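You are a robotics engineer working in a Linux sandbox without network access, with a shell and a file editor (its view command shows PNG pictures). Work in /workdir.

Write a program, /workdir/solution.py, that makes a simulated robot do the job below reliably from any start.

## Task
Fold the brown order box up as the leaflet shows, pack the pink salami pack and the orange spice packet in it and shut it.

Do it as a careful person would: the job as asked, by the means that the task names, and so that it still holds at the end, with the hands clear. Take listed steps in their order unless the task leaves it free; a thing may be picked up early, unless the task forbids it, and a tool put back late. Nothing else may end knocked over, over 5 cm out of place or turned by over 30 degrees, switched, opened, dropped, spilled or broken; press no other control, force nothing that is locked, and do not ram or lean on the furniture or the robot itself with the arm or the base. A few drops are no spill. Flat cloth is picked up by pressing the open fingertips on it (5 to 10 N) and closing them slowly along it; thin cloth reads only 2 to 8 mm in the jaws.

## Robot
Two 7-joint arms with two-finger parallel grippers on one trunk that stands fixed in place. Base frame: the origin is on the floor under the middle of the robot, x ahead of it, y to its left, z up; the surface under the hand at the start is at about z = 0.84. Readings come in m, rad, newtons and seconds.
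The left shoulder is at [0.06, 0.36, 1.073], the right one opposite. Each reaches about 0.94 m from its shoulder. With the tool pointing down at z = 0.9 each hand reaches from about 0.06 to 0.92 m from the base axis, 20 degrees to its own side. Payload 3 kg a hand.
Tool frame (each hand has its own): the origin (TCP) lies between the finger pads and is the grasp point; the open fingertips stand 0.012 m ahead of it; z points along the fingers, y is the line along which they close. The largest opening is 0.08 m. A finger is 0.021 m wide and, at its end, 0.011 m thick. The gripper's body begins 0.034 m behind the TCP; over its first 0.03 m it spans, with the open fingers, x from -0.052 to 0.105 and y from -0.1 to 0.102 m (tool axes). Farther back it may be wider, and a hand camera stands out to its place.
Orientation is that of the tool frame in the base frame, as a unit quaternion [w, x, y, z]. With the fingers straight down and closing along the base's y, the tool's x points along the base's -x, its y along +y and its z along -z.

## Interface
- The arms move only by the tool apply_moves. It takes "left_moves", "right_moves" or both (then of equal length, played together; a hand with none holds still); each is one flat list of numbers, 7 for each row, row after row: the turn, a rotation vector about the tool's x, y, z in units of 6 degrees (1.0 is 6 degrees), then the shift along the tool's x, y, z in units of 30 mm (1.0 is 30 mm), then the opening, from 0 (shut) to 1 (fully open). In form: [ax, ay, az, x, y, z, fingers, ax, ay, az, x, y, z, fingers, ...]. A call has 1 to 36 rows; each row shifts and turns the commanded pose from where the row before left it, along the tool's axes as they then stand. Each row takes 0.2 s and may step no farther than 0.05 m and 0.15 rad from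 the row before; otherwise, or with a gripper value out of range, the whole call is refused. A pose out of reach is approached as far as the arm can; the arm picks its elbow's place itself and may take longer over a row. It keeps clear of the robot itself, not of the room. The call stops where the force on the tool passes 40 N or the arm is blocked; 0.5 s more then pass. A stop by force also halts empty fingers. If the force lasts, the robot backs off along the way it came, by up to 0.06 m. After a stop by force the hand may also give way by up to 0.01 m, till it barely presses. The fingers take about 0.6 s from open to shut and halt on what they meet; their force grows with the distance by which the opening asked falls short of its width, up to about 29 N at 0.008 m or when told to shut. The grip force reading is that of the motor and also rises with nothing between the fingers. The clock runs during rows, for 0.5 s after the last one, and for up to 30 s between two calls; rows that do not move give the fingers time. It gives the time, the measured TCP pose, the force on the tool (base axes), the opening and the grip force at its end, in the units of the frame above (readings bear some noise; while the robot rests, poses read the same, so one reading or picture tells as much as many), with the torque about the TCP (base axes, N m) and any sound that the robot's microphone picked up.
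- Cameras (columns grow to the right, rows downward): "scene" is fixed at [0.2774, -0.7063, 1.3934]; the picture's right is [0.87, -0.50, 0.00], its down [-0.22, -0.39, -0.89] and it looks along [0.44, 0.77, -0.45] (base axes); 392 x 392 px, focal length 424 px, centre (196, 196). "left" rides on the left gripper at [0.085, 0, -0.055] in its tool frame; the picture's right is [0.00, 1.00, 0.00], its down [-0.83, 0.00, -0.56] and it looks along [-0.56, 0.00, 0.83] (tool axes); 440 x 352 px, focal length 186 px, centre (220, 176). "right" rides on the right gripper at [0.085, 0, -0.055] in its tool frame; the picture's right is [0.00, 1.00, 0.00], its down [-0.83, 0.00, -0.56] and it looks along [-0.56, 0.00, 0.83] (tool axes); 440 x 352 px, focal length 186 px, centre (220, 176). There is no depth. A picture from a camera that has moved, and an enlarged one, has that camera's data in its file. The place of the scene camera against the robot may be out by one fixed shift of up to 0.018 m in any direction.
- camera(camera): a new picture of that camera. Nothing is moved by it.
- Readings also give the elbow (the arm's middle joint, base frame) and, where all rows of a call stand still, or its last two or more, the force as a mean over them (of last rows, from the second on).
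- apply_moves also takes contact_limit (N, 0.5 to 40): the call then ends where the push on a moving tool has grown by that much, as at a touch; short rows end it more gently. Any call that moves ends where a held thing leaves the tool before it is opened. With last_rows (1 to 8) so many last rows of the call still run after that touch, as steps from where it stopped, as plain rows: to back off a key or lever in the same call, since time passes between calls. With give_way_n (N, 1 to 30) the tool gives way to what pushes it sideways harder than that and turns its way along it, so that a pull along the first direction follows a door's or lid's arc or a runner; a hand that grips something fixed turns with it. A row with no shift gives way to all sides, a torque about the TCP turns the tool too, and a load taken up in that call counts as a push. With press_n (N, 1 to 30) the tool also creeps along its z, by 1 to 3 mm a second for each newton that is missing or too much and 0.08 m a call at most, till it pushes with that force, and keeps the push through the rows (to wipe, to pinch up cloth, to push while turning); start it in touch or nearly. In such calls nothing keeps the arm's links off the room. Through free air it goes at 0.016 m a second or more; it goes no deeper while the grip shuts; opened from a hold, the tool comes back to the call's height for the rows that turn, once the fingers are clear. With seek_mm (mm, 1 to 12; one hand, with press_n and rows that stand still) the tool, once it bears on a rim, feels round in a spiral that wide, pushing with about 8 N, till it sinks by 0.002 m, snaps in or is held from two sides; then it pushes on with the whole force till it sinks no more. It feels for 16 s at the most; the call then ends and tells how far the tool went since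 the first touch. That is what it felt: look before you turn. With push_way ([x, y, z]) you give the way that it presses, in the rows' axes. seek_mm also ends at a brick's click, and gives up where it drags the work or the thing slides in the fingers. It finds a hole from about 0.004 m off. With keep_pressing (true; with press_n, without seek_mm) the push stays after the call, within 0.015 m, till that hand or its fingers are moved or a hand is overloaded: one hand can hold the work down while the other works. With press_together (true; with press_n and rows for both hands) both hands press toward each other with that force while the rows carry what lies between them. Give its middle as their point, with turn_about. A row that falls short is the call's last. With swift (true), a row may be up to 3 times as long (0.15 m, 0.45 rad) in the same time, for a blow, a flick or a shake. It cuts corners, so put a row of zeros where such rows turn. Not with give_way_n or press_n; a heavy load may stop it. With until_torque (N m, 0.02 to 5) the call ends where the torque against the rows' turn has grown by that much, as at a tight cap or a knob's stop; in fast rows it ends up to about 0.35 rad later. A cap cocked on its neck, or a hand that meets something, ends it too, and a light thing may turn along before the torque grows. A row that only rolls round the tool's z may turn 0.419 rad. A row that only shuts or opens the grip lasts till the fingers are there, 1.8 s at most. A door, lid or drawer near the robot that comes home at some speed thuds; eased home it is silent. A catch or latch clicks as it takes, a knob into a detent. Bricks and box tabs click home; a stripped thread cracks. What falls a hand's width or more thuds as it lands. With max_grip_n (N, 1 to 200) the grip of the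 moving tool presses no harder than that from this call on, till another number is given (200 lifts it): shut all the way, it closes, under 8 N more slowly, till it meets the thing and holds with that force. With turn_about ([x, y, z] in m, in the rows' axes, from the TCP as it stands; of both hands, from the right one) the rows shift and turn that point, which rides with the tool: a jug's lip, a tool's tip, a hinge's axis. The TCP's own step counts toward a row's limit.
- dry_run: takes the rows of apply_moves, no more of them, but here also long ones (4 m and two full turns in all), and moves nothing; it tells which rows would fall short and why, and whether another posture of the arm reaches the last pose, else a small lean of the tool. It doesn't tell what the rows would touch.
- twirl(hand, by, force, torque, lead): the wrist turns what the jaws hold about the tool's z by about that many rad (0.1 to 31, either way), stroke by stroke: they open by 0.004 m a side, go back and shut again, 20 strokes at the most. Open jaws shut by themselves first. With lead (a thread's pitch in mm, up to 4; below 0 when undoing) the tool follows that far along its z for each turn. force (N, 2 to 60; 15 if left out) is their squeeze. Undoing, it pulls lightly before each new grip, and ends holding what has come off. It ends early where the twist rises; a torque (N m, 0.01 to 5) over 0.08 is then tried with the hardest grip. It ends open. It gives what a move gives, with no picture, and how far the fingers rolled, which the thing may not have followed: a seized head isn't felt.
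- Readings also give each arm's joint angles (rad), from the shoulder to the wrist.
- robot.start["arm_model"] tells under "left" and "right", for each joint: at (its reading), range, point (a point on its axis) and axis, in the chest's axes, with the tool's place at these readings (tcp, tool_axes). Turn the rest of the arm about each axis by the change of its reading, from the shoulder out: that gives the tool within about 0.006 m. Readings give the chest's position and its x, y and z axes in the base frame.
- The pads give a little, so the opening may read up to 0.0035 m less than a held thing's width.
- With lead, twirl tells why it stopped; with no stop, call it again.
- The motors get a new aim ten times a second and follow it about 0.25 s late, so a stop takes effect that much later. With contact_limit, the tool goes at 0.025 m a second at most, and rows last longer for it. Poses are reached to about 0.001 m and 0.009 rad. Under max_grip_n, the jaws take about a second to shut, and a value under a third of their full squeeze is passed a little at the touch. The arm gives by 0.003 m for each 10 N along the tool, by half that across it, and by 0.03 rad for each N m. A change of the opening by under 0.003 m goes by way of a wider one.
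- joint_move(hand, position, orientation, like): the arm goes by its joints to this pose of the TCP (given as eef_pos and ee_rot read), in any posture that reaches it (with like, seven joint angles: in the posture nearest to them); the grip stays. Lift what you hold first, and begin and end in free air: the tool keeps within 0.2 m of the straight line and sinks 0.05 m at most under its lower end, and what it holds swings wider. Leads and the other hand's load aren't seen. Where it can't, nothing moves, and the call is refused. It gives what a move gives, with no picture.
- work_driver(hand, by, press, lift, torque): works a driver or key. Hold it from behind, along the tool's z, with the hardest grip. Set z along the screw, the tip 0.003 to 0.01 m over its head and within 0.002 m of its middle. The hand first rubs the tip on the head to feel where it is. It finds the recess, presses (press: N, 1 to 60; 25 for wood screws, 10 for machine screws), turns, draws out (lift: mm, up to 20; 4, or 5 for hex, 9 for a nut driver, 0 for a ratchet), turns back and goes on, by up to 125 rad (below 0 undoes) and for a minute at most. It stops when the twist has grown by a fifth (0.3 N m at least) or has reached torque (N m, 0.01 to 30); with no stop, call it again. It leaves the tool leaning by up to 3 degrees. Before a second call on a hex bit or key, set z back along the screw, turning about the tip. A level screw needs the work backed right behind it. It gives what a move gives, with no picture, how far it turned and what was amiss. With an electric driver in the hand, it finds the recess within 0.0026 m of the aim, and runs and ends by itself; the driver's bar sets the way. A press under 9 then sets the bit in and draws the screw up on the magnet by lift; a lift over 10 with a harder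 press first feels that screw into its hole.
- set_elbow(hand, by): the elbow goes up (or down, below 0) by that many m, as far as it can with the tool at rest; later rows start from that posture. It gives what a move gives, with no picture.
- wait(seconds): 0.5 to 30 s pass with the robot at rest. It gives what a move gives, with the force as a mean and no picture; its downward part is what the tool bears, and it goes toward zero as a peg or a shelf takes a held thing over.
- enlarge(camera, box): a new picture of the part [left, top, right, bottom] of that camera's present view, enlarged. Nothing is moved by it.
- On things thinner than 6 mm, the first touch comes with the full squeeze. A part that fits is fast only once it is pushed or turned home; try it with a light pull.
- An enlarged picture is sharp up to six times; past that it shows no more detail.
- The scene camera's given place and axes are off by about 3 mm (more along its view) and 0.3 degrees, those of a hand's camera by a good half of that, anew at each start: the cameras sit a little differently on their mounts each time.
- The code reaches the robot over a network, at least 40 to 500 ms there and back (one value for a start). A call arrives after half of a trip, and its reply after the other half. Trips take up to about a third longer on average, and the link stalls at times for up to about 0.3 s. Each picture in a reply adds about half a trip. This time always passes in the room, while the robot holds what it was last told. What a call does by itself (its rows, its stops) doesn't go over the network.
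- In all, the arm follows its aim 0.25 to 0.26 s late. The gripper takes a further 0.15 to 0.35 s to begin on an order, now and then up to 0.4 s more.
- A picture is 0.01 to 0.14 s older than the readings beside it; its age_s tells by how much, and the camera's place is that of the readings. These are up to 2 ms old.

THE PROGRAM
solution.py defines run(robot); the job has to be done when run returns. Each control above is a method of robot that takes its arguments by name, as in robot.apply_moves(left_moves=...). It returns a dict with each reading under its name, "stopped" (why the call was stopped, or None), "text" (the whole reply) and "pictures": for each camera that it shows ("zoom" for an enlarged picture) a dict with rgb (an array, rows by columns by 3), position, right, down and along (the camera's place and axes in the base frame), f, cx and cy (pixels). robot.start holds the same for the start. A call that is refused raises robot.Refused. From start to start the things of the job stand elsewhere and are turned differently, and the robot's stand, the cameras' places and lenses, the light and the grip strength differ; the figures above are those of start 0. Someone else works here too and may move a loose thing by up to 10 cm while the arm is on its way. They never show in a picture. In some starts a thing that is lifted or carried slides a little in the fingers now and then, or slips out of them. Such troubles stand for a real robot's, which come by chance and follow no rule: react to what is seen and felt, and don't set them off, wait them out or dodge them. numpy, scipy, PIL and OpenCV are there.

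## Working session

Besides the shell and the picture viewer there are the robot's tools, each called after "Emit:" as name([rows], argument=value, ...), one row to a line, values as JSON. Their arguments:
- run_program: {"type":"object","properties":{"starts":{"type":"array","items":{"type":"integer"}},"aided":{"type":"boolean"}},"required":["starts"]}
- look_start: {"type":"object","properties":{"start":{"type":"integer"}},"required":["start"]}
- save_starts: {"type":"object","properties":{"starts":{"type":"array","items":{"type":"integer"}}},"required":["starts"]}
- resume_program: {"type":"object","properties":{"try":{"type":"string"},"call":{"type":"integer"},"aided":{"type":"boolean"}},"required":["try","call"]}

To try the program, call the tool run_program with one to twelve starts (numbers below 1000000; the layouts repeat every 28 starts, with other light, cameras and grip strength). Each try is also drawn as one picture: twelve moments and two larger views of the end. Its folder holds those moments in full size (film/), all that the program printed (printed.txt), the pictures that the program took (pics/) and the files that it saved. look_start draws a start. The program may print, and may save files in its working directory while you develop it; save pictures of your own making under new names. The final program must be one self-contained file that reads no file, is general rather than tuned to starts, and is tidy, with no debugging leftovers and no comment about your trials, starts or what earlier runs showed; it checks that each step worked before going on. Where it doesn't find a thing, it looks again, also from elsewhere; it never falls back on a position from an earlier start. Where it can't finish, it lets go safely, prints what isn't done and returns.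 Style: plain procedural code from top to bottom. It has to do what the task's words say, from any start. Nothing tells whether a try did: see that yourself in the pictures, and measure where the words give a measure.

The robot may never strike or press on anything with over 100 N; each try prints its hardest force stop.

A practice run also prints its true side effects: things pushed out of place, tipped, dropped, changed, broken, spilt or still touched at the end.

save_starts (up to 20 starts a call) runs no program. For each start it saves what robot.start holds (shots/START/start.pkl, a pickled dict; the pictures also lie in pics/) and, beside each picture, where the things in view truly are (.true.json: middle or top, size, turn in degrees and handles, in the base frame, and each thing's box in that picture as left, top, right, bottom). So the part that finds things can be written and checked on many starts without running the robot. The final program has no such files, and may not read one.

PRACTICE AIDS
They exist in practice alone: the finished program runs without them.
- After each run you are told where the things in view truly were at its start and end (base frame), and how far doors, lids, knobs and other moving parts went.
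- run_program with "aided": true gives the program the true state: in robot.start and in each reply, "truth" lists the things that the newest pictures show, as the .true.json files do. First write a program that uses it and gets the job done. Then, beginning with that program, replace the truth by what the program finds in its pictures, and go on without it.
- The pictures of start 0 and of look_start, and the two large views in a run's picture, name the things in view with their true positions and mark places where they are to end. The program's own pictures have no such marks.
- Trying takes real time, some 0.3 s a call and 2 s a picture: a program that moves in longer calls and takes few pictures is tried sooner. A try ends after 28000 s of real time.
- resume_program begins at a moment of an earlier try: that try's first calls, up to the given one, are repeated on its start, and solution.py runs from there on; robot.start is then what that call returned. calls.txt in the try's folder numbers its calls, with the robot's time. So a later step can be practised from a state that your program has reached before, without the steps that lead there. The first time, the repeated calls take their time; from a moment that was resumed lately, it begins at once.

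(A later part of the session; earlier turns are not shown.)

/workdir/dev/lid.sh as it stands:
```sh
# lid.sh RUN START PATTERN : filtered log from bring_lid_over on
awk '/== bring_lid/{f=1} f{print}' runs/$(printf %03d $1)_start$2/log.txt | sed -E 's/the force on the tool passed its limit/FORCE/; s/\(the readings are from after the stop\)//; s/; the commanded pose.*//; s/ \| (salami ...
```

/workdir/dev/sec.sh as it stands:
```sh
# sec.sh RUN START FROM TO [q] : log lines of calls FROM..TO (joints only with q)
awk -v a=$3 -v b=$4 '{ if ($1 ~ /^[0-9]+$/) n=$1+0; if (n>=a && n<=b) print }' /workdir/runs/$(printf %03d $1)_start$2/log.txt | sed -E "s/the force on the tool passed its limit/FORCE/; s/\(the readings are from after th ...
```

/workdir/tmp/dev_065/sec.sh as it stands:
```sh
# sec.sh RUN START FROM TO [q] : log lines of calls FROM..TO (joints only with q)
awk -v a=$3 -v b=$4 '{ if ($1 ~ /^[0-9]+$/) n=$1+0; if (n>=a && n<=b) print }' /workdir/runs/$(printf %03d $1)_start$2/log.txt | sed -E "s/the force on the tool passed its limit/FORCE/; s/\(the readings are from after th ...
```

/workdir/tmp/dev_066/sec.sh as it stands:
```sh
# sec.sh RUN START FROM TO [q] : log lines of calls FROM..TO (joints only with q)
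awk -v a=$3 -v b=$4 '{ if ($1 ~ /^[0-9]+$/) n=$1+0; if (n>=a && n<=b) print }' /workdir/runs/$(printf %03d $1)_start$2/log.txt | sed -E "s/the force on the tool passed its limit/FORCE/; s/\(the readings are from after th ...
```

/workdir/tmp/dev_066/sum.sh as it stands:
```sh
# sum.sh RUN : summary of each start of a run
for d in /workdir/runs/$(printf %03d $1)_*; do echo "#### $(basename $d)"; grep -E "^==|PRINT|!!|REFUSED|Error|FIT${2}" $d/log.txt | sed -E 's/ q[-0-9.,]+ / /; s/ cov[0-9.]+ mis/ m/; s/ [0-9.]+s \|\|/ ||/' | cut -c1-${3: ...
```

```bash
cd /workdir; sed -n '/== bring_lid_over/,$p' runs/069_start18/log.txt | sed -E "s/ q[-0-9.,]+ / /; s/ cov[0-9.]+ mis/ m/; s/ [0-9.]+s \|\|/ ||/" | cut -c1-230 | sed 's/LFE=89 //; s/RFE=89 //; s/LBE=89 //; s/RBE=89 //; s/LOW=89 //; s/ROW=89 //; s/LOW=90 //; s/ROW=90 //' | head -90
```

```text
== bring_lid_over call 733 t=1175.2 real 2766s
 734 go_near:573 L -177,21,346.9 F-0,-1,-1 w80.1  | FW=84 BW=83 L=-40 TF=46 LW=96 RW=95 | box -1,-1,0 | salami [ 0.4  5.5 12.1] 0 t0 | spice [ 2.4  5.5 29.1] 0 t0
 737 go_near:573 R 177,19,347.4 F0,-0,0 w79.6  | L=-40 TF=46 LW=96 RW=95 | box -1,-1,0 | salami [ 0.4  5.5 12.1] 0 t0 | spice [ 2.4  5.5 29.1] 0 t0
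 FIT28 lr 586,187,-89.1 FW=84 BW=83 L=-40 TF=48 m0.19 || err 1.1,-0.2,-0.1 
 741 hold_wall_top:1427 R 90,-6,82.1 F0,-0,-0 w55.9  | FW=84 BW=83 L=-40 TF=46 RW=95 | box -0,-1,0 | salami [ 0.9  5.2 12.1] 0 t0 | spice [ 2.9  5.2 29.1] 0 t0
 743 hold_wall_top:1428 R 86,-6,67.7 F-0,0,0 w55.9  | FW=84 BW=83 L=-40 TF=46 RW=95 | box -0,-1,0 | salami [ 0.9  5.2 12.1] 0 t0 | spice [ 2.9  5.2 29.1] 0 t0
 745 bear_down:535 R 86,-6,65.0 F1,-4,24 w55.9  | FW=84 BW=83 L=-40 TF=46 RW=95 | box -0,-1,0 | salami [ 0.9  5.2 12.1] 0 t0 | spice [ 2.9  5.2 29.1] 0 t0
 747 push_lid_over:1452 L -21,94,211.4 F-0,-0,-1 w80.1  | FW=84 BW=83 L=-40 TF=46 LW=96 RW=95 | box -1,-0,0 | salami [ 0.9  6.2 12.1] 0 t0 | spice [ 2.9  5.2 29.1] 0 t0
 749 push_lid_over:1453 L -24,94,142.4 F1,-0,-1 w80.1  | FW=84 BW=83 L=-40 TF=46 LW=96 RW=95 | box -1,-0,0 | salami [ 0.9  6.2 12.1] 0 t0 | spice [ 2.9  5.2 29.1] 0 t0
 751 push_lid_over:1455 L -22,2,171.2 F0,-0,-0 w80.1  | FW=84 BW=84 TF=60 LW=96 RW=95 | box -1,-0,0 | salami [ 0.9  6.2 12.1] 0 t0 | spice [ 2.9  5.2 29.1] 0 t0 !! ['the left forearm leant on something, up to 9 N']
 753 push_lid_over:1455 L -22,-67,135.8 F1,0,1 w80.1  | FW=84 BW=84 L=37 TF=72 LW=96 RW=95 | box -1,-0,0 | salami [ 0.9  6.2 12.1] 0 t0 | spice [ 1.9  5.2 29.1] 0 t0
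 755 push_lid_over:1455 L -21,-100,74.1 F-0,0,2 w79.7  | FW=84 BW=84 L=74 TF=74 LW=96 RW=95 | box -1,-0,0 | salami [ 0.9  6.2 12.1] 0 t0 | spice [ 1.9  6.2 29.1] 0 t0
 757 push_lid_over:1455 L -22,-34,157.8 F0,0,0 w80.0  | FW=84 BW=84 L=22 TF=58 LW=96 RW=95 | box -1,0,0 | salami [ 0.9  6.2 12.1] 0 t0 | spice [ 1.9  6.2 29.1] 0 t0
 759 push_lid_over:1456 L -22,-36,202.7 F-0,1,-1 w80.0  | FW=84 BW=84 L=22 TF=58 LW=96 RW=95 | box -1,0,0 | salami [ 0.9  6.2 12.1] 0 t0 | spice [ 1.9  6.2 29.1] 0 t0
 761 ease_off:541 R 87,-6,63.8 F1,3,7 w55.4  | FW=84 BW=84 L=22 TF=58 LW=96 RW=95 | box -1,-0,0 | salami [ 0.9  6.2 12.1] 0 t0 | spice [ 1.9  6.2 29.1] 0 t0
 763 leave_wall_top:1434 R 155,-8,147.4 F-0,-0,0 w55.4  | FW=84 L=22 TF=58 LW=96 RW=95 | box -1,-0,0 | salami [ 0.9  6.2 12.1] 0 t0 | spice [ 1.9  5.2 29.1] 0 t0
 765 go_near:573 L -176,16,346.2 F0,-0,-0 w80.0  | FW=84 BW=84 L=22 TF=58 LW=96 RW=95 | box -1,-0,0 | salami [ 0.9  6.2 12.1] 0 t0 | spice [ 1.9  5.2 29.1] 0 t0
 768 go_near:573 R 177,22,351.8 F-0,2,-1 w79.6  | BW=84 L=22 TF=58 LW=96 RW=95 | box -1,-0,0 | salami [ 0.9  6.2 12.1] 0 t0 | spice [ 1.9  5.2 29.1] 0 t0
 FIT29 lr 587,188,-89.0 FW=84 BW=85 L=20 TF=59 m0.26 || err 1.4,-0.4,0.0 
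== shut_lid call 771 t=1232.5 real 2867s
 772 hold_wall_top:1427 R 92,-8,82.5 F0,-0,-0 w55.8  | FW=84 BW=84 L=22 TF=58 LW=96 RW=95 | box -0,-1,-0 | salami [ 1.7  5.2 12.1] -0 t0 | spice [ 2.7  4.2 29.1] -0 t0
 774 hold_wall_top:1428 R 85,-6,66.3 F-0,-1,0 w55.8  | FW=84 BW=84 L=22 TF=58 LW=96 RW=95 | box -0,-1,-0 | salami [ 1.7  5.2 12.1] -0 t0 | spice [ 2.7  4.2 29.1] -0 t0
 776 bear_down:535 R 85,-6,65.2 F2,-4,25 w55.9  | FW=84 BW=84 L=22 TF=58 LW=96 RW=95 | box -0,-1,-0 | salami [ 1.7  5.2 12.1] -0 t0 | spice [ 2.7  4.2 29.1] -0 t0
 778 guide_tuck_in:1477 L -21,39,178.6 F0,1,0 w80.0  | FW=84 BW=84 L=22 TF=58 LW=96 RW=95 | box -0,-1,-0 | salami [ 1.7  5.2 12.1] -0 t0 | spice [ 2.7  4.2 29.1] -0 t0
 780 guide_tuck_in:1478 L -23,12,94.6 F-1,-2,1 w80.0  | FW=84 BW=84 L=47 TF=112 LW=96 RW=96 | box -0,-1,-0 | salami [ 0.7  5.2 12.1] -0 t0 | spice [ 2.7  5.2 29.1] -0 t0
 782 guide_tuck_in:1480 L -24,4,71.1 F-0,-2,1 w80.0  | FW=84 BW=84 L=62 TF=109 LW=96 RW=97 | box -1,-1,-0 | salami [ 0.7  5.2 12.1] -0 t0 | spice [ 2.7  5.2 29.1] -0 t0
 784 sink_tuck:1493 L -24,3,71.5 F-0,-1,1 w76.4  | FW=84 BW=84 L=61 TF=108 LW=96 RW=97 | box -1,-1,-0 | salami [ 0.8  6.2 12.1] -0 t0 | spice [ 2.7  5.2 29.1] -0 t0
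 786 sink_tuck:1493 L -23,-1,72.3 F-3,1,3 w72.0  | FW=84 BW=84 L=60 TF=106 LW=96 RW=96 | box -1,-1,-0 | salami [ 0.8  6.2 12.1] -0 t0 | spice [ 2.7  5.2 29.1] -0 t0
 788 sink_tuck:1493 L -22,-4,71.5 F-2,1,2 w70.3  | FW=84 BW=88 L=58 TF=111 LW=96 RW=96 | box -1,-1,-0 | salami [ 0.8  6.2 12.1] -0 t0 | spice [ 1.7  5.2 29.1] -0 t0
 790 sink_tuck:1493 L -22,-8,71.7 F-0,-2,1 w79.6  | FW=84 BW=91 L=53 TF=115 LW=96 RW=95 | box -1,-2,1 | salami [ 0.7  5.2 12.1] 1 t0 | spice [ 1.7  4.2 29.1] 1 t0 !! ['stopped in row 1 (left hand): the held thing left the tool; th
 792 bear_down:535 R 85,-4,63.8 F3,-2,30 w56.2  | FW=84 BW=91 L=53 TF=116 LW=96 RW=95 | box -1,-1,1 | salami [ 0.7  5.2 12.1] 1 t0 | spice [ 1.7  5.2 29.1] -0 t0
 794 sink_tuck:1493 L -22,-4,73.7 F-0,-2,1 w65.6  | FW=84 BW=91 L=52 TF=118 LW=96 RW=95 | box -1,-1,1 | salami [-0.3  5.2 12.1] 1 t0 | spice [ 1.7  5.2 29.1] -0 t0
 796 sink_tuck:1493 L -23,-5,73.8 F0,2,2 w62.9  | FW=84 BW=91 L=52 TF=119 LW=96 RW=95 | box -2,-1,1 | salami [-0.3  5.2 12.1] 1 t0 | spice [ 1.7  5.2 29.1] -0 t0
 798 sink_tuck:1494 L -22,-15,72.1 F1,2,2 w79.9  | FW=84 BW=91 L=55 TF=98 LW=96 RW=95 | box -2,-2,1 | salami [-0.3  5.2 12.1] 1 t0 | spice [ 0.7  4.2 29.1] 1 t0
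 800 press_lid_down:1499 L -22,-16,71.2 F-1,6,22 w80.0  | FW=84 BW=91 L=55 TF=98 LW=96 RW=95 | box -2,-2,1 | salami [-0.3  4.2 12.1] 1 t0 | spice [ 0.7  4.2 29.1] 1 t0
 802 press_lid_down:1500 L -22,-16,71.1 F-1,9,13 w80.0  | FW=84 BW=91 L=55 TF=98 LW=96 RW=95 | box -2,-3,2 | salami [-0.3  4.2 12.1] 2 t0 | spice [ 0.7  3.2 29.1] 1 t0
 804 press_lid_down:1502 L -24,-16,70.1 F-5,3,12 w57.1  | FW=91 BW=91 L=66 TF=121 LW=96 RW=95 | box -3,-8,4 | salami [-2.4 -0.7 12.1] 4 t0 | spice [-1.4 -1.8 29.1] 4 t0
 806 press_lid_down:1503 L -24,-18,74.4 F-4,3,4 w52.4  | FW=91 BW=91 L=63 TF=122 LW=96 RW=95 | box -4,-9,5 | salami [-2.4 -1.7 12.1] 5 t0 | spice [-1.4 -2.8 29.1] 5 t0
 808 press_lid_down:1504 L -21,-26,134.8 F0,0,0 w49.5  | FW=91 BW=91 L=31 TF=72 LW=96 RW=95 | box -5,-9,5 | salami [-3.4 -1.7 12.1] 5 t0 | spice [-1.4 -2.8 29.1] 5 t0
 810 ease_off:541 R 85,-4,63.3 F2,3,9 w55.1  | FW=91 BW=91 L=30 TF=72 LW=95 RW=95 | box -5,-9,5 | salami [-3.4 -2.7 12.1] 5 t0 | spice [-2.4 -3.7 30.1] 4 t0
 812 leave_wall_top:1434 R 156,-8,145.3 F-0,-0,0 w55.8  | FW=91 BW=91 L=30 TF=72 LW=95 RW=95 | box -5,-10,4 | salami [-3.4 -3.7 12.1] 4 t0 | spice [-2.4 -3.7 29.1] 4 t0
 814 go_near:573 L -172,20,190.5 F-0,-0,0 w79.6  | FW=91 BW=91 L=30 TF=72 LW=95 RW=95 | box -5,-10,4 | salami [-3.4 -3.7 12.1] 4 t0 | spice [-2.4 -3.7 29.1] 4 t0
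 816 swing_to:511 L -173,20,189.1 F0,0,-0 w79.6  | FW=91 BW=91 L=30 TF=72 LW=95 RW=95 | box -5,-10,4 | salami [-3.4 -3.7 12.1] 4 t0 | spice [-2.4 -3.7 29.1] 4 t0
 819 go_near:573 R 174,21,191.3 F-0,-0,-1 w79.7  | FW=91 BW=91 L=30 TF=72 LW=95 RW=95 | box -5,-10,4 | salami [-3.4 -3.7 12.1] 4 t0 | spice [-2.4 -3.7 29.1] 4 t0
 FIT30 lr 578,193,-84.6 FW=91 BW=91 L=31 TF=72 m0.19 || err 1.0,0.9,0.4 
PRINT shut_lid: the lid does not stay shut
 823 ease_off:541 R 181,16,191.2 F0,0,0 w79.7  | FW=91 BW=91 L=30 TF=72 LW=95 RW=95 | box 1,-1,-0 | spice [ 3.3  4.8 29.1] -0 t0
 825 let_go:1527 R 181,16,191.2 F-0,-0,0 w79.7  | FW=91 BW=91 L=30 TF=72 LW=95 RW=95 | box 1,-1,-0 | spice [ 3.3  4.8 29.1] -0 t0
 827 let_go:1531 R 218,11,226.1 F-1,1,-0 w79.7  | FW=91 BW=91 L=30 TF=72 LW=95 RW=95 | box 1,-1,-0 | spice [ 3.3  4.8 29.1] -0 t0
 829 ease_off:541 L -165,41,189.1 F0,-0,0 w79.6  | FW=91 BW=91 L=30 TF=72 LW=95 RW=95 | box 1,-1,-0 | spice [ 3.3  4.8 29.1] -0 t0
 831 let_go:1527 L -165,41,189.1 F0,-0,-0 w79.6  | FW=91 BW=91 L=30 TF=72 LW=95 RW=95 | box 1,-1,-0 | spice [ 3.3  4.8 29.1] -0 t0
 833 let_go:1531 L -204,44,222.9 F0,-0,-1 w79.6  | FW=91 BW=91 L=30 TF=72 LW=95 RW=95 | box 1,-1,-0 | spice [ 3.3  4.8 29.1] -0 t0
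 835 go_near:573 L -181,20,343.6 F1,1,-0 w79.6  | FW=91 BW=91 L=30 TF=72 LW=95 RW=95 | box 1,-1,-0 | spice [ 3.3  4.8 29.1] -0 t0
 837 swing_to:511 L -181,20,343.7 F1,-0,-0 w79.6  | FW=91 BW=91 L=30 TF=72 LW=95 RW=95 | box 1,-1,-0 | spice [ 3.3  4.8 29.1] -0 t0
 840 go_near:573 R 176,19,347.8 F-1,-0,0 w79.7  | FW=91 BW=91 L=30 TF=72 LW=95 RW=95 | box 1,-1,-0 | salami [ 2.3  4.8 12.1] -0 t0 | spice [ 3.3  4.8 29.1] -0 t0
 FIT31 lr 579,192,-84.8 FW=90 BW=92 L=28 TF=73 m0.28 || err 2.2,0.1,0.2 
 844 hold_wall_top:1427 R 85,-4,80.7 F0,-0,-0 w55.7  | FW=91 L=31 TF=72 LW=95 RW=95 | box -2,-2,1 | salami [ 0.5  4.7 12.1] 1 t0 | spice [ 1.4  3.6 29.1] -0 t0
 846 hold_wall_top:1428 R 87,-6,68.5 F0,0,0 w55.7  | FW=91 L=31 TF=72 LW=95 RW=95 | box -2,-2,1 | salami [ 0.5  4.7 12.1] 1 t0
 848 bear_down:535 R 86,-6,63.2 F1,-5,23 w56.0  | FW=91 L=31 TF=72 LW=95 RW=95 | box -2,-2,1 | salami [ 0.5  4.7 12.1] 1 t0
 850 guide_tuck_in:1477 L -22,-3,149.5 F1,-0,0 w79.6  | FW=91 L=31 TF=72 LW=95 RW=95 | box -2,-2,1 | salami [ 0.5  4.7 12.1] 1 t0
 852 guide_tuck_in:1478 L -22,12,96.0 F-1,-2,2 w79.7  | FW=91 L=45 TF=117 LW=95 RW=95 | box -2,-1,1 | salami [ 0.5  4.7 12.1] 1 t0
 854 guide_tuck_in:1480 L -21,5,71.3 F1,-1,1 w79.7  | FW=91 L=60 TF=114 LW=95 RW=95 | box -2,-1,-0 | salami [-0.4  5.8 12.1] 1 t0
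 856 sink_tuck:1493 L -21,2,71.1 F-1,-2,1 w76.1  | FW=91 L=61 TF=112 LW=95 RW=95 | box -2,-1,-0 | salami [-0.4  5.8 12.1] 1 t0
 858 sink_tuck:1493 L -21,0,71.4 F1,-2,2 w73.5  | FW=91 L=60 TF=111 LW=95 RW=95 | box -2,-1,-0 | salami [-0.4  5.8 12.1] 1 t0
 860 sink_tuck:1493 L -21,-3,72.3 F0,-0,2 w70.0  | FW=91 L=60 TF=109 LW=95 RW=95 | box -2,-0,-0 | salami [-0.4  5.8 12.1] 1 t0
 862 sink_tuck:1493 L -22,-5,72.4 F-1,1,1 w66.5  | FW=91 L=54 TF=115 LW=95 RW=95 | box -2,-1,1 | salami [-0.4  5.8 12.1] 1 t0
 864 sink_tuck:1493 L -22,-7,74.7 F-0,-2,1 w62.8  | FW=91 L=54 TF=120 LW=95 RW=95 | box -3,-3,2 | salami [-1.6  2.9 12.1] 3 t0 !! ['stopped in row 1 (left hand): the held thing left the tool; the commanded pose is now the measured
 866 bear_down:535 R 87,-4,62.2 F-0,-2,30 w56.2  | FW=91 L=54 TF=119 LW=95 RW=95 | box -3,-3,2 | salami [-1.5  3.9 12.1] 2 t0
 868 sink_tuck:1493 L -22,-7,72.7 F-0,1,3 w61.8  | FW=91 L=56 TF=119 LW=95 RW=95 | box -3,-3,2 | salami [-1.5  3.9 12.1] 2 t0
 870 sink_tuck:1494 L -23,-15,71.0 F-1,2,2 w80.2  | FW=91 L=55 TF=110 LW=95 RW=95 | box -4,-4,3 | salami [-1.6  2.9 12.1] 3 t0
 872 press_lid_down:1499 L -22,-19,64.1 F-1,3,6 w80.2  | FW=91 L=75 TF=102 LW=95 RW=95 | box -4,-4,3 | salami [-1.7  1.9 12.1] 3 t0
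 874 press_lid_down:1500 L -22,-20,57.8 F-1,0,9 w80.2  | FW=89 L=92 TF=88 LW=95 RW=95 | box -4,-4,3 | salami [-1.7  1.9 12.1] 3 t0
 876 press_lid_down:1502 L -22,-19,58.2 F-1,-6,12 w56.0  | FW=91 L=94 TF=86 LW=95 RW=95 | box -3,-1,1 | salami [-1.5  4.9 12.1] 2 t0
 878 press_lid_down:1503 L -23,-22,60.8 F0,-2,-0 w50.5  | FW=91 L=94 TF=86 LW=95 RW=95 | box -3,0,1 | salami [-1.4  5.9 12.1] 2 t0
 880 press_lid_down:1504 L -23,-23,119.3 F-1,1,-0 w50.1  | FW=91 L=94 TF=86 LW=95 RW=95 | box -3,0,1 | salami [-1.4  5.9 12.1] 2 t0
 882 ease_off:541 R 88,-4,60.7 F1,2,8 w55.4  | FW=91 L=93 TF=86 LW=95 RW=95 | box -5,-2,1 | salami [-2.5  4.  12.1] 2 t0
 884 leave_wall_top:1434 R 158,-7,146.9 F-1,0,-2 w56.0  | FW=91 L=93 TF=86 LW=95 RW=95 | box -5,-2,-0 | salami [-2.5  4.  12.1] 1 t0
 886 go_near:573 L -170,19,189.0 F1,0,-0 w80.0  | FW=91 L=93 TF=86 LW=95 RW=95 | box -5,-2,-0 | salami [-2.5  4.  12.1] 1 t0
 889 go_near:573 R 170,19,188.8 F-0,-0,0 w79.8  | FW=91 BW=89 L=93 TF=86 LW=95 RW=95 | box -5,-2,-0 | salami [-2.5  4.  12.1] 1 t0
 FIT32 lr 578,197,-84.7 FW=92 BW=89 L=88 TF=90 m0.17 || err 1.3,0.4,0.3 L-5
PRINT The box is folded, packed and shut.
== end call 892 t=1432.8 real 3255s
== extra
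 893 go_near:573 L -178,20,164.4 F0,-1,0 w80.0  | FW=91 BW=89 L=93 LW=95 RW=95 | box 0,-1,-0
 896 go_near:573 R 178,20,163.0 F0,-1,-1 w79.8  | FW=91 BW=89 L=93 RW=95 | box 0,-1,-0
 FIT33 lr 578,198,-84.4 FW=92 BW=89 L=90 TF=90 m0.16 || err 0.8,0.8,0.6 L-3
```

```bash
cd /workdir; sed -n '/== bring_lid_over/,/== shut_lid/p' runs/069_start27/log.txt | sed -E "s/ q[-0-9.,]+ / /; s/ cov[0-9.]+ mis/ m/; s/ [0-9.]+s \|\|/ ||/" | cut -c1-230 | head -70; sh dev/sec.sh 69 25 244 262; sh dev/sec.sh 69 27 132 146
```

```text
== bring_lid_over call 722 t=934.6 real 2395s
 723 go_near:573 L -177,20,349.0 F-0,-0,0 w80.1  | FW=88 BW=83 L=-36 TF=43 | box -2,0,0 | salami [-1.8 10.1 12.1] 0 t0 | spice [-2.9  7.1 29.1] -1 t0
 726 go_near:573 R 178,17,348.6 F0,-1,0 w79.6  | L=-36 TF=43 | box -2,0,0 | salami [-1.8 10.1 12.1] 0 t0 | spice [-2.9  7.1 29.1] -1 t0
 FIT27 lr 585,174,-88.9 FW=87 BW=83 L=-36 TF=44 m0.16 || err 1.0,-1.8,0.1 
 730 hold_wall_top:1427 R 85,-3,79.5 F1,1,1 w56.1  | FW=88 BW=83 L=-36 TF=43 | box -2,-1,-0 | salami [-1.3  8.6 12.1] -0 t0 | spice [-2.3  5.7 29.1] -1 t0
 732 hold_wall_top:1428 R 87,-6,68.9 F-0,-0,0 w56.1  | FW=88 BW=83 L=-36 TF=43 | box -2,-1,-0 | salami [-1.3  8.6 12.1] -0 t0 | spice [-2.3  5.7 29.1] -1 t0
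 734 bear_down:535 R 87,-6,62.9 F2,-5,22 w55.7  | FW=88 BW=83 L=-36 TF=43 | box -2,-1,-0 | salami [-1.3  8.6 12.1] -0 t0 | spice [-2.3  5.7 29.1] -1 t0
 736 push_lid_over:1452 L -24,89,216.9 F0,0,-0 w80.1  | FW=88 BW=83 L=-36 TF=43 | box -2,-1,-0 | salami [-1.3  8.6 12.1] -0 t0 | spice [-2.3  5.7 29.1] -1 t0
 738 push_lid_over:1453 L -23,87,144.9 F-1,-0,1 w80.1  | FW=88 BW=83 L=-36 TF=43 | box -2,-1,-0 | salami [-1.2  9.6 12.1] -0 t0 | spice [-2.3  6.7 29.1] -1 t0
 740 push_lid_over:1455 L -23,2,169.1 F-0,1,-0 w80.1  | FW=88 BW=83 TF=60 | box -2,-0,-0 | salami [-1.2  9.6 12.1] -0 t0 | spice [-2.3  6.7 29.1] -1 t0 !! ['the left forearm leant on something, up to 16 N']
 742 push_lid_over:1455 L -21,-67,141.3 F-0,1,1 w80.1  | FW=88 BW=83 L=35 TF=64 | box -2,-0,-0 | salami [-1.2  9.6 12.1] -0 t0 | spice [-2.3  6.7 29.1] -0 t0
 744 push_lid_over:1455 L -21,-101,77.9 F-1,-0,2 w80.1  | FW=88 BW=83 L=72 TF=72 | box -2,0,-0 | salami [-1.2  9.6 12.1] -0 t0 | spice [-3.3  6.7 29.1] -0 t0
 746 push_lid_over:1455 L -23,-33,160.4 F1,-1,0 w80.1  | FW=88 BW=83 L=20 TF=59 | box -2,0,-0 | salami [-1.2  9.6 12.1] -0 t0 | spice [-3.3  6.7 29.1] -0 t0
 748 push_lid_over:1456 L -23,-36,201.7 F0,-1,-0 w80.1  | FW=88 BW=83 L=20 TF=56 | box -2,0,-0 | salami [-1.2  9.6 12.1] -0 t0 | spice [-3.3  6.7 29.1] -0 t0
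 750 ease_off:541 R 89,-4,61.5 F1,3,10 w55.4  | FW=88 BW=83 L=20 TF=56 | box -3,-0,-0 | salami [-1.2  9.6 12.1] -0 t0 | spice [-3.3  6.7 29.1] -1 t0
 752 leave_wall_top:1434 R 158,-4,148.4 F-0,-0,-0 w55.7  | FW=88 L=20 TF=56 | box -3,-1,-0 | salami [-2.2  9.7 12.1] -0 t0 | spice [-3.3  6.7 29.1] -1 t0
 754 go_near:573 L -174,20,349.2 F-0,1,-1 w80.1  | FW=88 BW=83 L=20 TF=56 | box -3,-1,-0 | salami [-2.2  9.7 12.1] -0 t0 | spice [-3.3  6.7 29.1] -1 t0
 757 go_near:573 R 176,16,350.2 F-0,1,0 w79.8  | BW=83 L=20 TF=56 | box -3,-1,-0 | salami [-2.2  9.7 12.1] -0 t0 | spice [-3.3  6.7 29.1] -1 t0
 FIT28 lr 586,175,-88.6 FW=87 BW=85 L=19 TF=44 m0.21 || err 1.3,-1.7,0.4 TF-11
PRINT bring_lid_over: the lid does not stay forward
 761 ease_off:541 R 176,15,349.3 F0,-0,-0 w79.8  | FW=88 BW=83 L=20 TF=56 | box -2,-1,-0 | salami [-1.3  9.1 12.1] -0 t0 | spice [-2.3  6.1 29.1] -1 t0
 763 let_go:1527 R 176,15,349.3 F0,0,-0 w79.8  | FW=88 BW=83 L=20 TF=56 | box -2,-1,-0 | salami [-1.3  9.1 12.1] -0 t0 | spice [-2.3  6.1 29.1] -1 t0
 765 let_go:1531 R 196,16,394.7 F1,0,1 w79.8  | FW=88 BW=83 L=20 TF=56 | box -2,-1,-0 | salami [-1.3  9.1 12.1] -0 t0 | spice [-2.3  6.1 29.1] -1 t0
 767 ease_off:541 L -174,21,349.1 F-0,0,0 w80.1  | FW=88 BW=83 L=20 TF=56 | box -2,-1,-0 | salami [-1.3  9.1 12.1] -0 t0 | spice [-2.3  6.1 29.1] -1 t0
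 769 let_go:1527 L -174,21,349.1 F-0,0,-0 w80.1  | FW=88 BW=83 L=20 TF=56 | box -2,-1,-0 | salami [-1.3  9.1 12.1] -0 t0 | spice [-2.3  6.1 29.1] -1 t0
 771 let_go:1531 L -199,19,394.7 F-0,-1,-0 w80.1  | FW=88 BW=83 L=20 TF=56 | box -2,-1,-0 | salami [-1.3  9.1 12.1] -0 t0 | spice [-2.3  6.1 29.1] -1 t0
 773 go_near:573 L -177,20,349.0 F-0,-0,0 w80.1  | FW=88 BW=83 L=20 TF=56 | box -2,-1,-0 | salami [-1.3  9.1 12.1] -0 t0 | spice [-2.3  6.1 29.1] -1 t0
 776 go_near:573 R 176,19,346.3 F-1,1,0 w79.8  | FW=88 BW=83 L=20 TF=56 | box -2,-1,-0 | salami [-1.3  9.1 12.1] -0 t0 | spice [-2.3  6.1 29.1] -1 t0
 FIT29 lr 586,174,-88.6 FW=87 BW=85 L=19 TF=46 m0.21 || err 1.0,-1.7,0.4 TF-10
 780 go_near:573 L -177,20,347.8 F0,1,-0 w80.1  | FW=88 BW=83 L=20 TF=56 | box -2,-1,-0 | salami [-1.3  9.5 12.1] -0 t0 | spice [-2.4  6.5 29.1] -1 t0
 783 go_near:573 R 178,20,348.4 F0,-0,0 w79.8  | FW=88 BW=83 L=20 TF=56 | box -2,-1,-0 | salami [-1.3  9.5 12.1] -0 t0 | spice [-2.4  6.5 29.1] -1 t0
 FIT30 lr 586,175,-88.7 FW=87 BW=85 L=18 TF=55 m0.21 || err 1.0,-1.5,0.3 
 787 hold_wall_top:1427 R 90,-4,82.4 F-0,-0,1 w55.4  | FW=88 BW=83 L=20 TF=56 | box -2,-1,-0 | salami [-1.1  9.5 12.1] -0 t0 | spice [-2.2  6.5 29.1] -1 t0
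 789 hold_wall_top:1428 R 88,-6,68.5 F-0,0,-0 w55.4  | FW=88 BW=83 L=20 TF=56 | box -2,-1,-0 | salami [-1.1  9.5 12.1] -0 t0 | spice [-2.2  6.5 29.1] -1 t0
 791 bear_down:535 R 86,-7,63.4 F2,-7,23 w55.4  | FW=88 BW=83 L=20 TF=56 | box -2,-1,-0 | salami [-1.1  9.5 12.1] -0 t0 | spice [-2.2  6.5 29.1] -1 t0
 793 push_lid_over:1452 L -22,-13,227.2 F1,0,0 w80.1  | FW=88 BW=83 L=20 TF=56 | box -2,-1,-0 | salami [-1.1  9.5 12.1] -0 t0 | spice [-2.2  6.5 29.1] -1 t0
 795 push_lid_over:1453 L -20,-8,156.4 F0,0,-1 w80.1  | FW=88 BW=83 L=20 TF=56 | box -2,-0,-0 | salami [-1.1  9.5 12.1] -0 t0 | spice [-2.2  6.5 29.1] -0 t0
 797 push_lid_over:1455 L -23,-47,146.6 F-0,-0,0 w80.1  | FW=88 BW=83 L=33 TF=56 | box -2,-0,-0 | salami [-1.1  9.5 12.1] -0 t0 | spice [-2.2  6.5 29.1] -0 t0
 799 push_lid_over:1455 L -23,-66,134.7 F0,-0,0 w80.1  | FW=88 BW=83 L=44 TF=56 | box -2,-0,-0 | salami [-1.1  9.5 12.1] -0 t0 | spice [-2.2  6.5 29.1] -0 t0
 801 push_lid_over:1455 L -21,-96,72.1 F-1,-2,4 w79.7  | FW=88 BW=83 L=83 TF=62 | box -2,0,-0 | salami [-1.1  9.5 12.1] -0 t0 | spice [-2.2  6.5 29.1] -0 t0
 803 push_lid_over:1455 L -22,-28,154.2 F-0,-0,0 w80.0  | FW=88 BW=83 L=37 TF=56 | box -2,0,-0 | salami [-1.1 10.5 12.1] -0 t0 | spice [-2.2  7.5 29.1] -0 t0
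 805 push_lid_over:1456 L -22,-29,195.2 F0,0,0 w80.0  | FW=88 BW=83 L=37 TF=56 | box -2,0,-0 | salami [-1.1 10.5 12.1] -0 t0 | spice [-2.2  7.5 29.1] -0 t0
 807 ease_off:541 R 87,-5,63.1 F1,2,7 w55.9  | FW=88 BW=83 L=37 TF=56 | box -2,0,-0 | salami [-1.1 10.5 12.1] -0 t0 | spice [-3.2  7.5 29.1] -0 t0
 809 leave_wall_top:1434 R 154,-9,152.2 F1,0,-1 w55.7  | FW=88 BW=83 L=37 TF=56 | box -2,-0,-0 | salami [-1.1  9.5 12.1] -0 t0 | spice [-3.2  6.5 29.1] -1 t0
 811 go_near:573 L -177,18,348.1 F-1,0,-0 w80.0  | FW=88 BW=83 L=37 TF=56 | box -2,-0,-0 | salami [-1.1  9.5 12.1] -0 t0 | spice [-3.2  6.5 29.1] -1 t0
 814 go_near:573 R 179,18,345.8 F1,0,0 w79.5  | FW=88 BW=83 L=37 TF=56 | box -2,-0,-0 | salami [-1.1  9.5 12.1] -0 t0 | spice [-3.2  6.5 29.1] -1 t0
 FIT31 lr 587,175,-88.6 FW=87 BW=85 L=34 TF=58 m0.21 || err 1.1,-1.9,0.4 TF+3
== shut_lid call 817 t=1046.7 real 2668s
 246 fold_front_wall:974 R 142,-2,28.2 F-1,-0,-0 w71.6  | FW=45 BW=65 L=3 LBE=-1 RBE=-1 | box 1,0,0
 248 fold_front_wall:975 R 138,-0,16.6 F-0,0,-0 w71.6  | FW=45 BW=65 L=3 LBE=-1 RBE=-1 | box 1,0,0
 250 bear_down:535 R 137,0,6.8 F4,-5,21 w71.6  | FW=45 BW=65 L=3 LBE=-1 RBE=-1 RWT=2 | box 0,1,0
 252 fold_front_wall:979 L -22,-111,41.2 F1,-1,-0 w4.1  | FW=45 BW=65 L=3 RBE=-1 RWT=2 | box 0,1,0
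 254 fold_front_wall:980 L -20,-99,39.8 F1,0,-1 w4.1  | FW=44 BW=65 LBE=-1 RBE=-1 RWT=1 | box 0,2,0 !! ['stopped in row 2 (left hand): FORCE at 40 N 
 256 bear_down:535 R 137,1,6.7 F5,-7,27 w71.6  | FW=44 BW=65 LBE=-1 RBE=-1 RWT=2 | box 0,2,0
 258 fold_front_wall:980 L -19,-25,41.2 F0,-3,2 w4.1  | FW=126 BW=65 L=3 LBE=-1 RBE=-1 RWT=2 | box 0,5,-1
 260 fold_front_wall:981 L -20,-17,33.8 F-2,-6,6 w3.9  | FW=139 BW=65 L=3 LFE=-4 LBE=-1 RFE=-5 RBE=-1 RWT=2 | box 0,5,-1
 262 fold_front_wall:982 L -20,-9,26.3 F-3,-10,20 w3.9  | FW=150 BW=65 L=3 LFE=-29 LBE=-1 RFE=-29 RBE=-1 RWT=2 | box -0,7,-2
 132 lift_edge:843 L -105,195,1.8 F-1,5,0 w2.5  |  | box -2,0,-0
 134 lift_edge:843 L -105,195,1.9 F-2,7,0 w2.4  |  | box -2,0,-0
 136 lift_edge:846 L -105,190,33.9 F-3,7,0 w2.5  | BW=9 L=8 LW=6 | box -2,0,-0
 138 lift_edge:846 L -105,159,93.0 F-3,3,2 w2.5  | BW=33 L=14 LW=12 | box -2,0,-0
 140 lift_lid_end:864 L -113,217,75.8 F-0,-0,-1 w3.0  | BW=11 | box -2,0,-0
 142 ease_off:541 R -30,8,7.7 F0,0,1 w4.9  | BW=11 | box -1,0,-0 !! ['stopped in row 1 (right hand): FORCE at 40 N 
 144 ease_off:541 R -30,8,7.7 F-0,1,2 w4.9  | BW=11 | box -1,0,-0
 146 fold_back_wall:888 R -30,8,31.6 F0,-1,-0 w4.9  | BW=11 | box -2,1,-0 tilt 10
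```

```bash
cd /workdir; grep -h -o -E "^ *[0-9]+ [a-z_]+:[0-9]+ [LR] .*!!.*" runs/069_*/log.txt | sed -E "s/^ *[0-9]+ ([a-z_]+:[0-9]+) ([LR]).*!! /\1 \2 /" | sed -E "s/row [0-9]+/row N/; s/by [0-9.]+ m/by X m/" | cut -c1-170 | sort | uniq -c | sort -k2 | head -70; cat dev/hook.py
```

```text
     12 click_home:1108 L ['heard: click']
     12 click_home:1108 R ['heard: click']
      1 ease_off:541 R ['stopped in row N (right hand): the force on the tool passed its limit at 40 N (the readings are from after the stop); the commanded pose is now the measu
      3 fold_front_wall:980 L ['stopped in row N (left hand): the force on the tool passed its limit at 40 N (the readings are from after the stop); the commanded pose is now the
      1 fold_wing:1276 L ['the right wrist leant on something, up to 10 N']
      1 fold_wing:1277 L ['the right wrist leant on something, up to 11 N']
      1 fold_wing:1278 L ['the right wrist leant on something, up to 8 N']
      1 push_lid_over:1455 L ['the left forearm leant on something, up to 15 N']
      1 push_lid_over:1455 L ['the left forearm leant on something, up to 16 N']
      1 push_lid_over:1455 L ['the left forearm leant on something, up to 5 N']
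      1 push_lid_over:1455 L ['the left forearm leant on something, up to 7 N']
      1 push_lid_over:1455 L ['the left forearm leant on something, up to 8 N']
      1 push_lid_over:1455 L ['the left forearm leant on something, up to 9 N']
      3 sink_tuck:1493 L ['stopped in row N (left hand): the held thing left the tool; the commanded pose is now the measured one']

# ================= dev hook =================
import pickle, base64, sys, time, traceback, zlib
np.set_printoptions(precision=1, suppress=True, linewidth=220)
TR = {}
DEV = dict(n=0, fits=0, t0=time.time(), clock=0)
def log(*a):
    with open('log.txt', 'a') as f: print(*a, file=f)
def short(name):
    if isinstance(name, str): return {'front wall': 'FW', 'back wall': 'BW', 'lid': 'L', 'tuck': 'TF'}.get(name, name)
    return 'LR'[name[1] > 0] + {'front ear': 'FE', 'back ear': 'BE', 'wing': 'W', 'outer wall': 'OW', 'wall top': 'WT', 'inner wall': 'IW'}[name[0]]
def true_name(name):
    if isinstance(name, str): return {'tuck': 'tuck flap'}.get(name, name)
    return NAME[name[1]] + ' ' + {'wing': 'lid wing'}.get(name[0], name[0])
def true_state():
    out = {}
    b = TR.get('brown order box')
    if b and not b.get('old'):
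        c = np.array(b['centre'][:2]) * 1000; a = b['yaw']; P = [c]
        for n, l in {'front wall': (0, -46.4), 'back wall': (0, 46.4), 'left outer wall': (-88.3, 0), 'right outer wall': (88.3, 0)}.items():
            if n in TR and not TR[n].get('old'): P.append(np.array(TR[n]['pivot'][:2]) * 1000 - rot_z(a)[:2, :2] @ l)
        c = np.mean(P, 0); out.update(x=c[0], y=c[1], yaw=a, tilt=b.get('tilt'))
    for name in CREASES:
        t = TR.get(true_name(name))
        if t and not t.get('old') and 'now' in t: out[name] = t['now']
    return out
def angles_text(s, skip_done=True):
    return ' '.join(f'{short(n)}={s[n]:.0f}' for n in CREASES if n in s and abs(s[n]) > 0.9 and not (skip_done and n in done and abs(s[n] - 90) < 4))
def true_text():
    s = true_state(); text = angles_text(s)
    if 'x' in s:
        d = to_box(np.array([s['x'], s['y'], 840]))
        text += f" | box {d[0]:.0f},{d[1]:.0f},{(s['yaw'] - state['yaw'] + 180) % 360 - 180:.0f}" + (f" tilt {s['tilt']}" if s['tilt'] else '')
    for n in ('pink salami pack', 'orange spice packet'):
        if n in TR and not TR[n].get('old'):
            d = to_box(np.array(TR[n]['centre']) * 1000)
            if abs(d[0]) < 150 and abs(d[1]) < 150: text += f" | {n.split()[1]} {d} {(TR[n]['yaw'] - state['yaw'] + 90) % 180 - 90:.0f} t{TR[n].get('tilt')}"
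    return text
class Proxy:
    def __init__(self, robot):
        self.robot, self.start, self.Refused = robot, robot.start, robot.Refused
        self.take(robot.start)
    def take(self, r):
        if 'truth' in r:
            tt = r['truth']; tt = tt['things'] if isinstance(tt, dict) else tt
            for t in TR.values(): t['old'] = True
            for t in tt: TR[t['name'].replace('brown order box ', '')] = dict(t)
        DEV['clock'] = r.get('clock') or DEV['clock']
    def peek(self):
        if 'truth' in self.start:
            DEV['n'] += 1; self.take(self.robot.camera(camera='scene'))
    def __getattr__(self, method):
        def call(**k):
            try: r = getattr(self.robot, method)(**k)
            except self.Refused as e:
                DEV['n'] += 1; log('  REFUSED', method, str(e)[:300]); raise
            DEV['n'] += 1; self.take(r)
            if method in ('apply_moves', 'joint_move'):
                hand = LEFT if 'left_moves' in k or k.get('hand') == 'left' else RIGHT
                n = DEV['n']
                if TRACE: self.peek()
                f = [s for s in traceback.extract_stack() if s.name not in ('call', 'move', 'push', 'grip', 'push_till_felt', 'sink_to')][-1]
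                q = r[NAME[hand] + '_ee_rot']; axes = Rotation.from_quat([q[1], q[2], q[3], q[0]]).as_matrix()
                tip = to_box(np.array(r[NAME[hand] + '_eef_pos']) * 1000 + 12 * axes[:, 2])
                F = np.array(r.get(NAME[hand] + '_mean force', r[NAME[hand] + '_ft_force'])) @ rot_z(state['yaw'])
                ex = [l.replace("hand out of reach, approached as far as the arm can", "OOR")[:170] for l in r['text'].split('\n') if l.strip() and not l.startswith(('left_', 'right_', 'chest', 'clock', 'taken')) and 'force on the tool changed' not in l and 'times;' not in l and 'stops so far' not in l and 'joints allow' not in l]
                log(f" {n} {f.name}:{f.lineno} {NAME[hand][0].upper()} {tip[0]:.0f},{tip[1]:.0f},{tip[2]:.1f} F{F[0]:.0f},{F[1]:.0f},{F[2]:.0f} w{r[NAME[hand] + '_gripper_width'] * 1000:.1f}",
                    ('q' + ','.join(f'{x:.1f}' for x in r[NAME[hand] + '_joint angles'])) if JOINTS else '', '|', true_text() if TRACE else '', *(['!!', ex] if ex else []))
            return r
        return call
_make_view = make_view
def make_view(picture, hand):
    view = _make_view(picture, hand)
    view['raw'] = {k: (np.array(picture[k]) if k != 'rgb' else np.array(picture['rgb'], np.uint8)) for k in ('rgb', 'position', 'right', 'down', 'along', 'f', 'cx', 'cy')}
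    return view
_fit_box = fit_box
def fit_box(views, *args, **kw):
    DEV['fits'] += 1; before = dict(state); DEV['robot'].peek(); true = true_state(); t0 = time.time()
    try: _fit_box(views, *args, **kw)
    finally:
        pickle.dump(dict(views=[(v['raw'], v['hand']) for v in views], args=args, kw=kw, before=before, after=dict(state), true=true, scene=dict(scene), done=set(done), step=DEV.get('step'), reading=dict(reading)),
                    open(f"fit{DEV['fits']:03d}.pkl", 'wb'))
        err = ''
        if 'x' in true: err = f"err {state['x'] - true['x']:.1f},{state['y'] - true['y']:.1f},{(state['yaw'] - true['yaw'] + 180) % 360 - 180:.1f} "
        err += ' '.join(f'{short(n)}{state[n] - true[n]:+.0f}' for n in CREASES if n in true and abs(state[n] - true[n]) > 2.5 and n not in done)
        log(f" FIT{DEV['fits']} {''.join(NAME[v['hand']][0] for v in views)} {state['x']:.0f},{state['y']:.0f},{state['yaw']:.1f} {angles_text(state)} cov{covered(views):.2f} mis{mismatch(views, state):.2f} {time.time() - t0:.1f}s || {err}")
_attempt = attempt
def attempt(robot, step):
    DEV['step'] = step.__name__
    log(f"== {step.__name__} call {DEV['n']} t={DEV['clock']} real {time.time() - DEV['t0']:.0f}s")
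    pickle.dump(dict(state=state, scene=scene, aim=aim, done=done, sounds=sounds, reading=reading, n=DEV['n'], fits=DEV['fits']), open(f'at_{step.__name__}.pkl', 'wb'))
    if step.__name__ == STOP_AT: return False
    ok = _attempt(robot, step)
    if step.__name__ in ('survey', 'calibrate'):
        log('  scene', {k: np.round(v, 1).tolist() for k, v in scene.items()}, 'mount', np.round([state['mount', h, k] for h in BOTH for k in range(6)], 2).tolist(), 'blur %.2f' % state['blur'])
    return ok
_print = print
def print(*a, **k):
    if not k: log('PRINT', *a)
    _print(*a, **k)
_let_go = let_go
def let_go(robot):
    if NO_RETRY: raise SystemExit
    _let_go(robot)
_run = run
_begin = begin
def begin(robot):
    _begin(robot)
    if RESUME:
        saved = pickle.loads(zlib.decompress(base64.b64decode(RESUME[1])))
        state.update(saved['state']); scene.update(saved['scene']); aim.update(saved['aim']); done.update(saved['done']); sounds.extend(saved['sounds'])
        for h in BOTH:
            if h not in reading: reading[h] = saved['reading'][h]
        DEV.update(n=saved['n'], fits=saved['fits'])
        STEPS[:] = STEPS[[s.__name__ for s in STEPS].index(RESUME[0]):]
def run(robot):
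    DEV['robot'] = proxy = Proxy(robot)
    if RESUME and 'left_eef_pos' not in robot.start:
        saved = pickle.loads(zlib.decompress(base64.b64decode(RESUME[1]))); reading.update(saved['reading'])
    try: _run(proxy)
    except SystemExit: pass
    except Exception:
        log(traceback.format_exc()); raise
    log(f"== end call {DEV['n']} t={DEV['clock']} real {time.time() - DEV['t0']:.0f}s")
```

```bash
cd /workdir; grep -l "left forearm leant" runs/069_*/log.txt; grep -l "right wrist leant" runs/069_*/log.txt; ls runs/069_start27 | head -60; ls runs/069_start27/pics | wc -l; ls runs/069_start27/pics | tail -5; grep -n -E "^ *7(3[6-9]|4[0-2])" runs/069_start27/calls.txt | cut -c1-200
```

```text
runs/069_start10/log.txt
runs/069_start14/log.txt
runs/069_start18/log.txt
runs/069_start25/log.txt
runs/069_start27/log.txt
runs/069_start3/log.txt
runs/069_start8/log.txt
at_bring_lid_over.pkl
at_build_left_side.pkl
at_build_right_side.pkl
at_calibrate.pkl
at_fold_front_wall.pkl
at_lay_blank_ready.pkl
at_open_lid_wide.pkl
at_pack_salami.pkl
at_pack_spice.pkl
at_prepare_left_wing.pkl
at_prepare_right_wing.pkl
at_prepare_tuck.pkl
at_raise_back_wall.pkl
at_shut_lid.pkl
at_survey.pkl
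calls.txt
film
film.png
fit001.pkl
fit002.pkl
fit003.pkl
fit004.pkl
fit005.pkl
fit006.pkl
fit007.pkl
fit008.pkl
fit009.pkl
fit010.pkl
fit011.pkl
fit012.pkl
fit013.pkl
fit014.pkl
fit015.pkl
fit016.pkl
fit017.pkl
fit018.pkl
fit019.pkl
fit020.pkl
fit021.pkl
fit022.pkl
fit023.pkl
fit024.pkl
fit025.pkl
fit026.pkl
fit027.pkl
fit028.pkl
fit029.pkl
fit030.pkl
fit031.pkl
fit032.pkl
fit033.pkl
log.txt
pics
printed.txt
solution.py
976
875_right.png
876_scene.json
876_scene.png
877_scene.json
877_scene.png
736:736 952.9 s apply_moves
737:737 953.2 s camera
738:738 955.7 s apply_moves
739:739 956.0 s camera
740:740 959.1 s apply_moves
741:741 959.4 s camera
742:742 962.5 s apply_moves
```

```bash
cd /workdir; ls runs/069_start27/pics | grep png | sed -n '420,450p' | tr '\n' ' '; cat dev/mont.py | head -20; cat runs/069_start27/pics/740_scene.json | head -30
```

```text
759_left.png 761_scene.png 762_right.png 763_scene.png 765_scene.png 767_scene.png 769_scene.png 771_scene.png 773_scene.png 775_scene.png 777_scene.png 778_left.png 780_scene.png 781_right.png 782_scene.png 784_scene.png 785_left.png 787_scene.png 788_right.png 789_scene.png 791_scene.png 793_scene.png 795_scene.png 797_scene.png 799_scene.png 801_scene.png 803_scene.png 805_scene.png 807_scene.png 809_scene.png 811_scene.png import sys
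from PIL import Image
# mont.py out cols scale rot files...
out,cols,sc,rot=sys.argv[1],int(sys.argv[2]),float(sys.argv[3]),int(sys.argv[4])
ims=[Image.open(f).convert('RGB').rotate(rot if ('scene' not in f) else 0) for f in sys.argv[5:]]
w=int(max(i.width for i in ims)*sc);h=int(max(i.height for i in ims)*sc)
W=Image.new('RGB',(w*cols,h*((len(ims)+cols-1)//cols)))
for k,i in enumerate(ims): W.paste(i.resize((int(i.width*sc),int(i.height*sc)),Image.LANCZOS),(w*(k%cols),h*(k//cols)))
W.save(out)
{"position": [-0.0011, -0.6951, 2.2861], "right": [0.741, -0.6715, 0.0], "down": [-0.5431, -0.5993, -0.5881], "along": [0.3949, 0.4358, -0.8088], "f": 538.5, "cx": 196.0, "cy": 196.0, "age_s": 0.082}
```

```bash
cd /workdir; P=runs/069_start27/pics; python3 dev/mont.py tmp/a.png 3 1.4 0 $P/737_scene.png $P/739_scene.png $P/741_scene.png 2>&1 || ls $P | grep -E "^7[34]"
```

```text
Traceback (most recent call last):
  File "/workdir/dev/mont.py", line 5, in <module>
    ims=[Image.open(f).convert('RGB').rotate(rot if ('scene' not in f) else 0) for f in sys.argv[5:]]
         ~~~~~~~~~~^^^
FileNotFoundError: [Errno 2] No such file or directory: 'runs/069_start27/pics/737_scene.png'
730_scene.json
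730_scene.png
731_right.json
731_right.png
732_scene.json
732_scene.png
734_scene.json
734_scene.png
736_scene.json
736_scene.png
738_scene.json
738_scene.png
740_scene.json
740_scene.png
742_scene.json
742_scene.png
744_scene.json
744_scene.png
746_scene.json
746_scene.png
748_scene.json
748_scene.png
```

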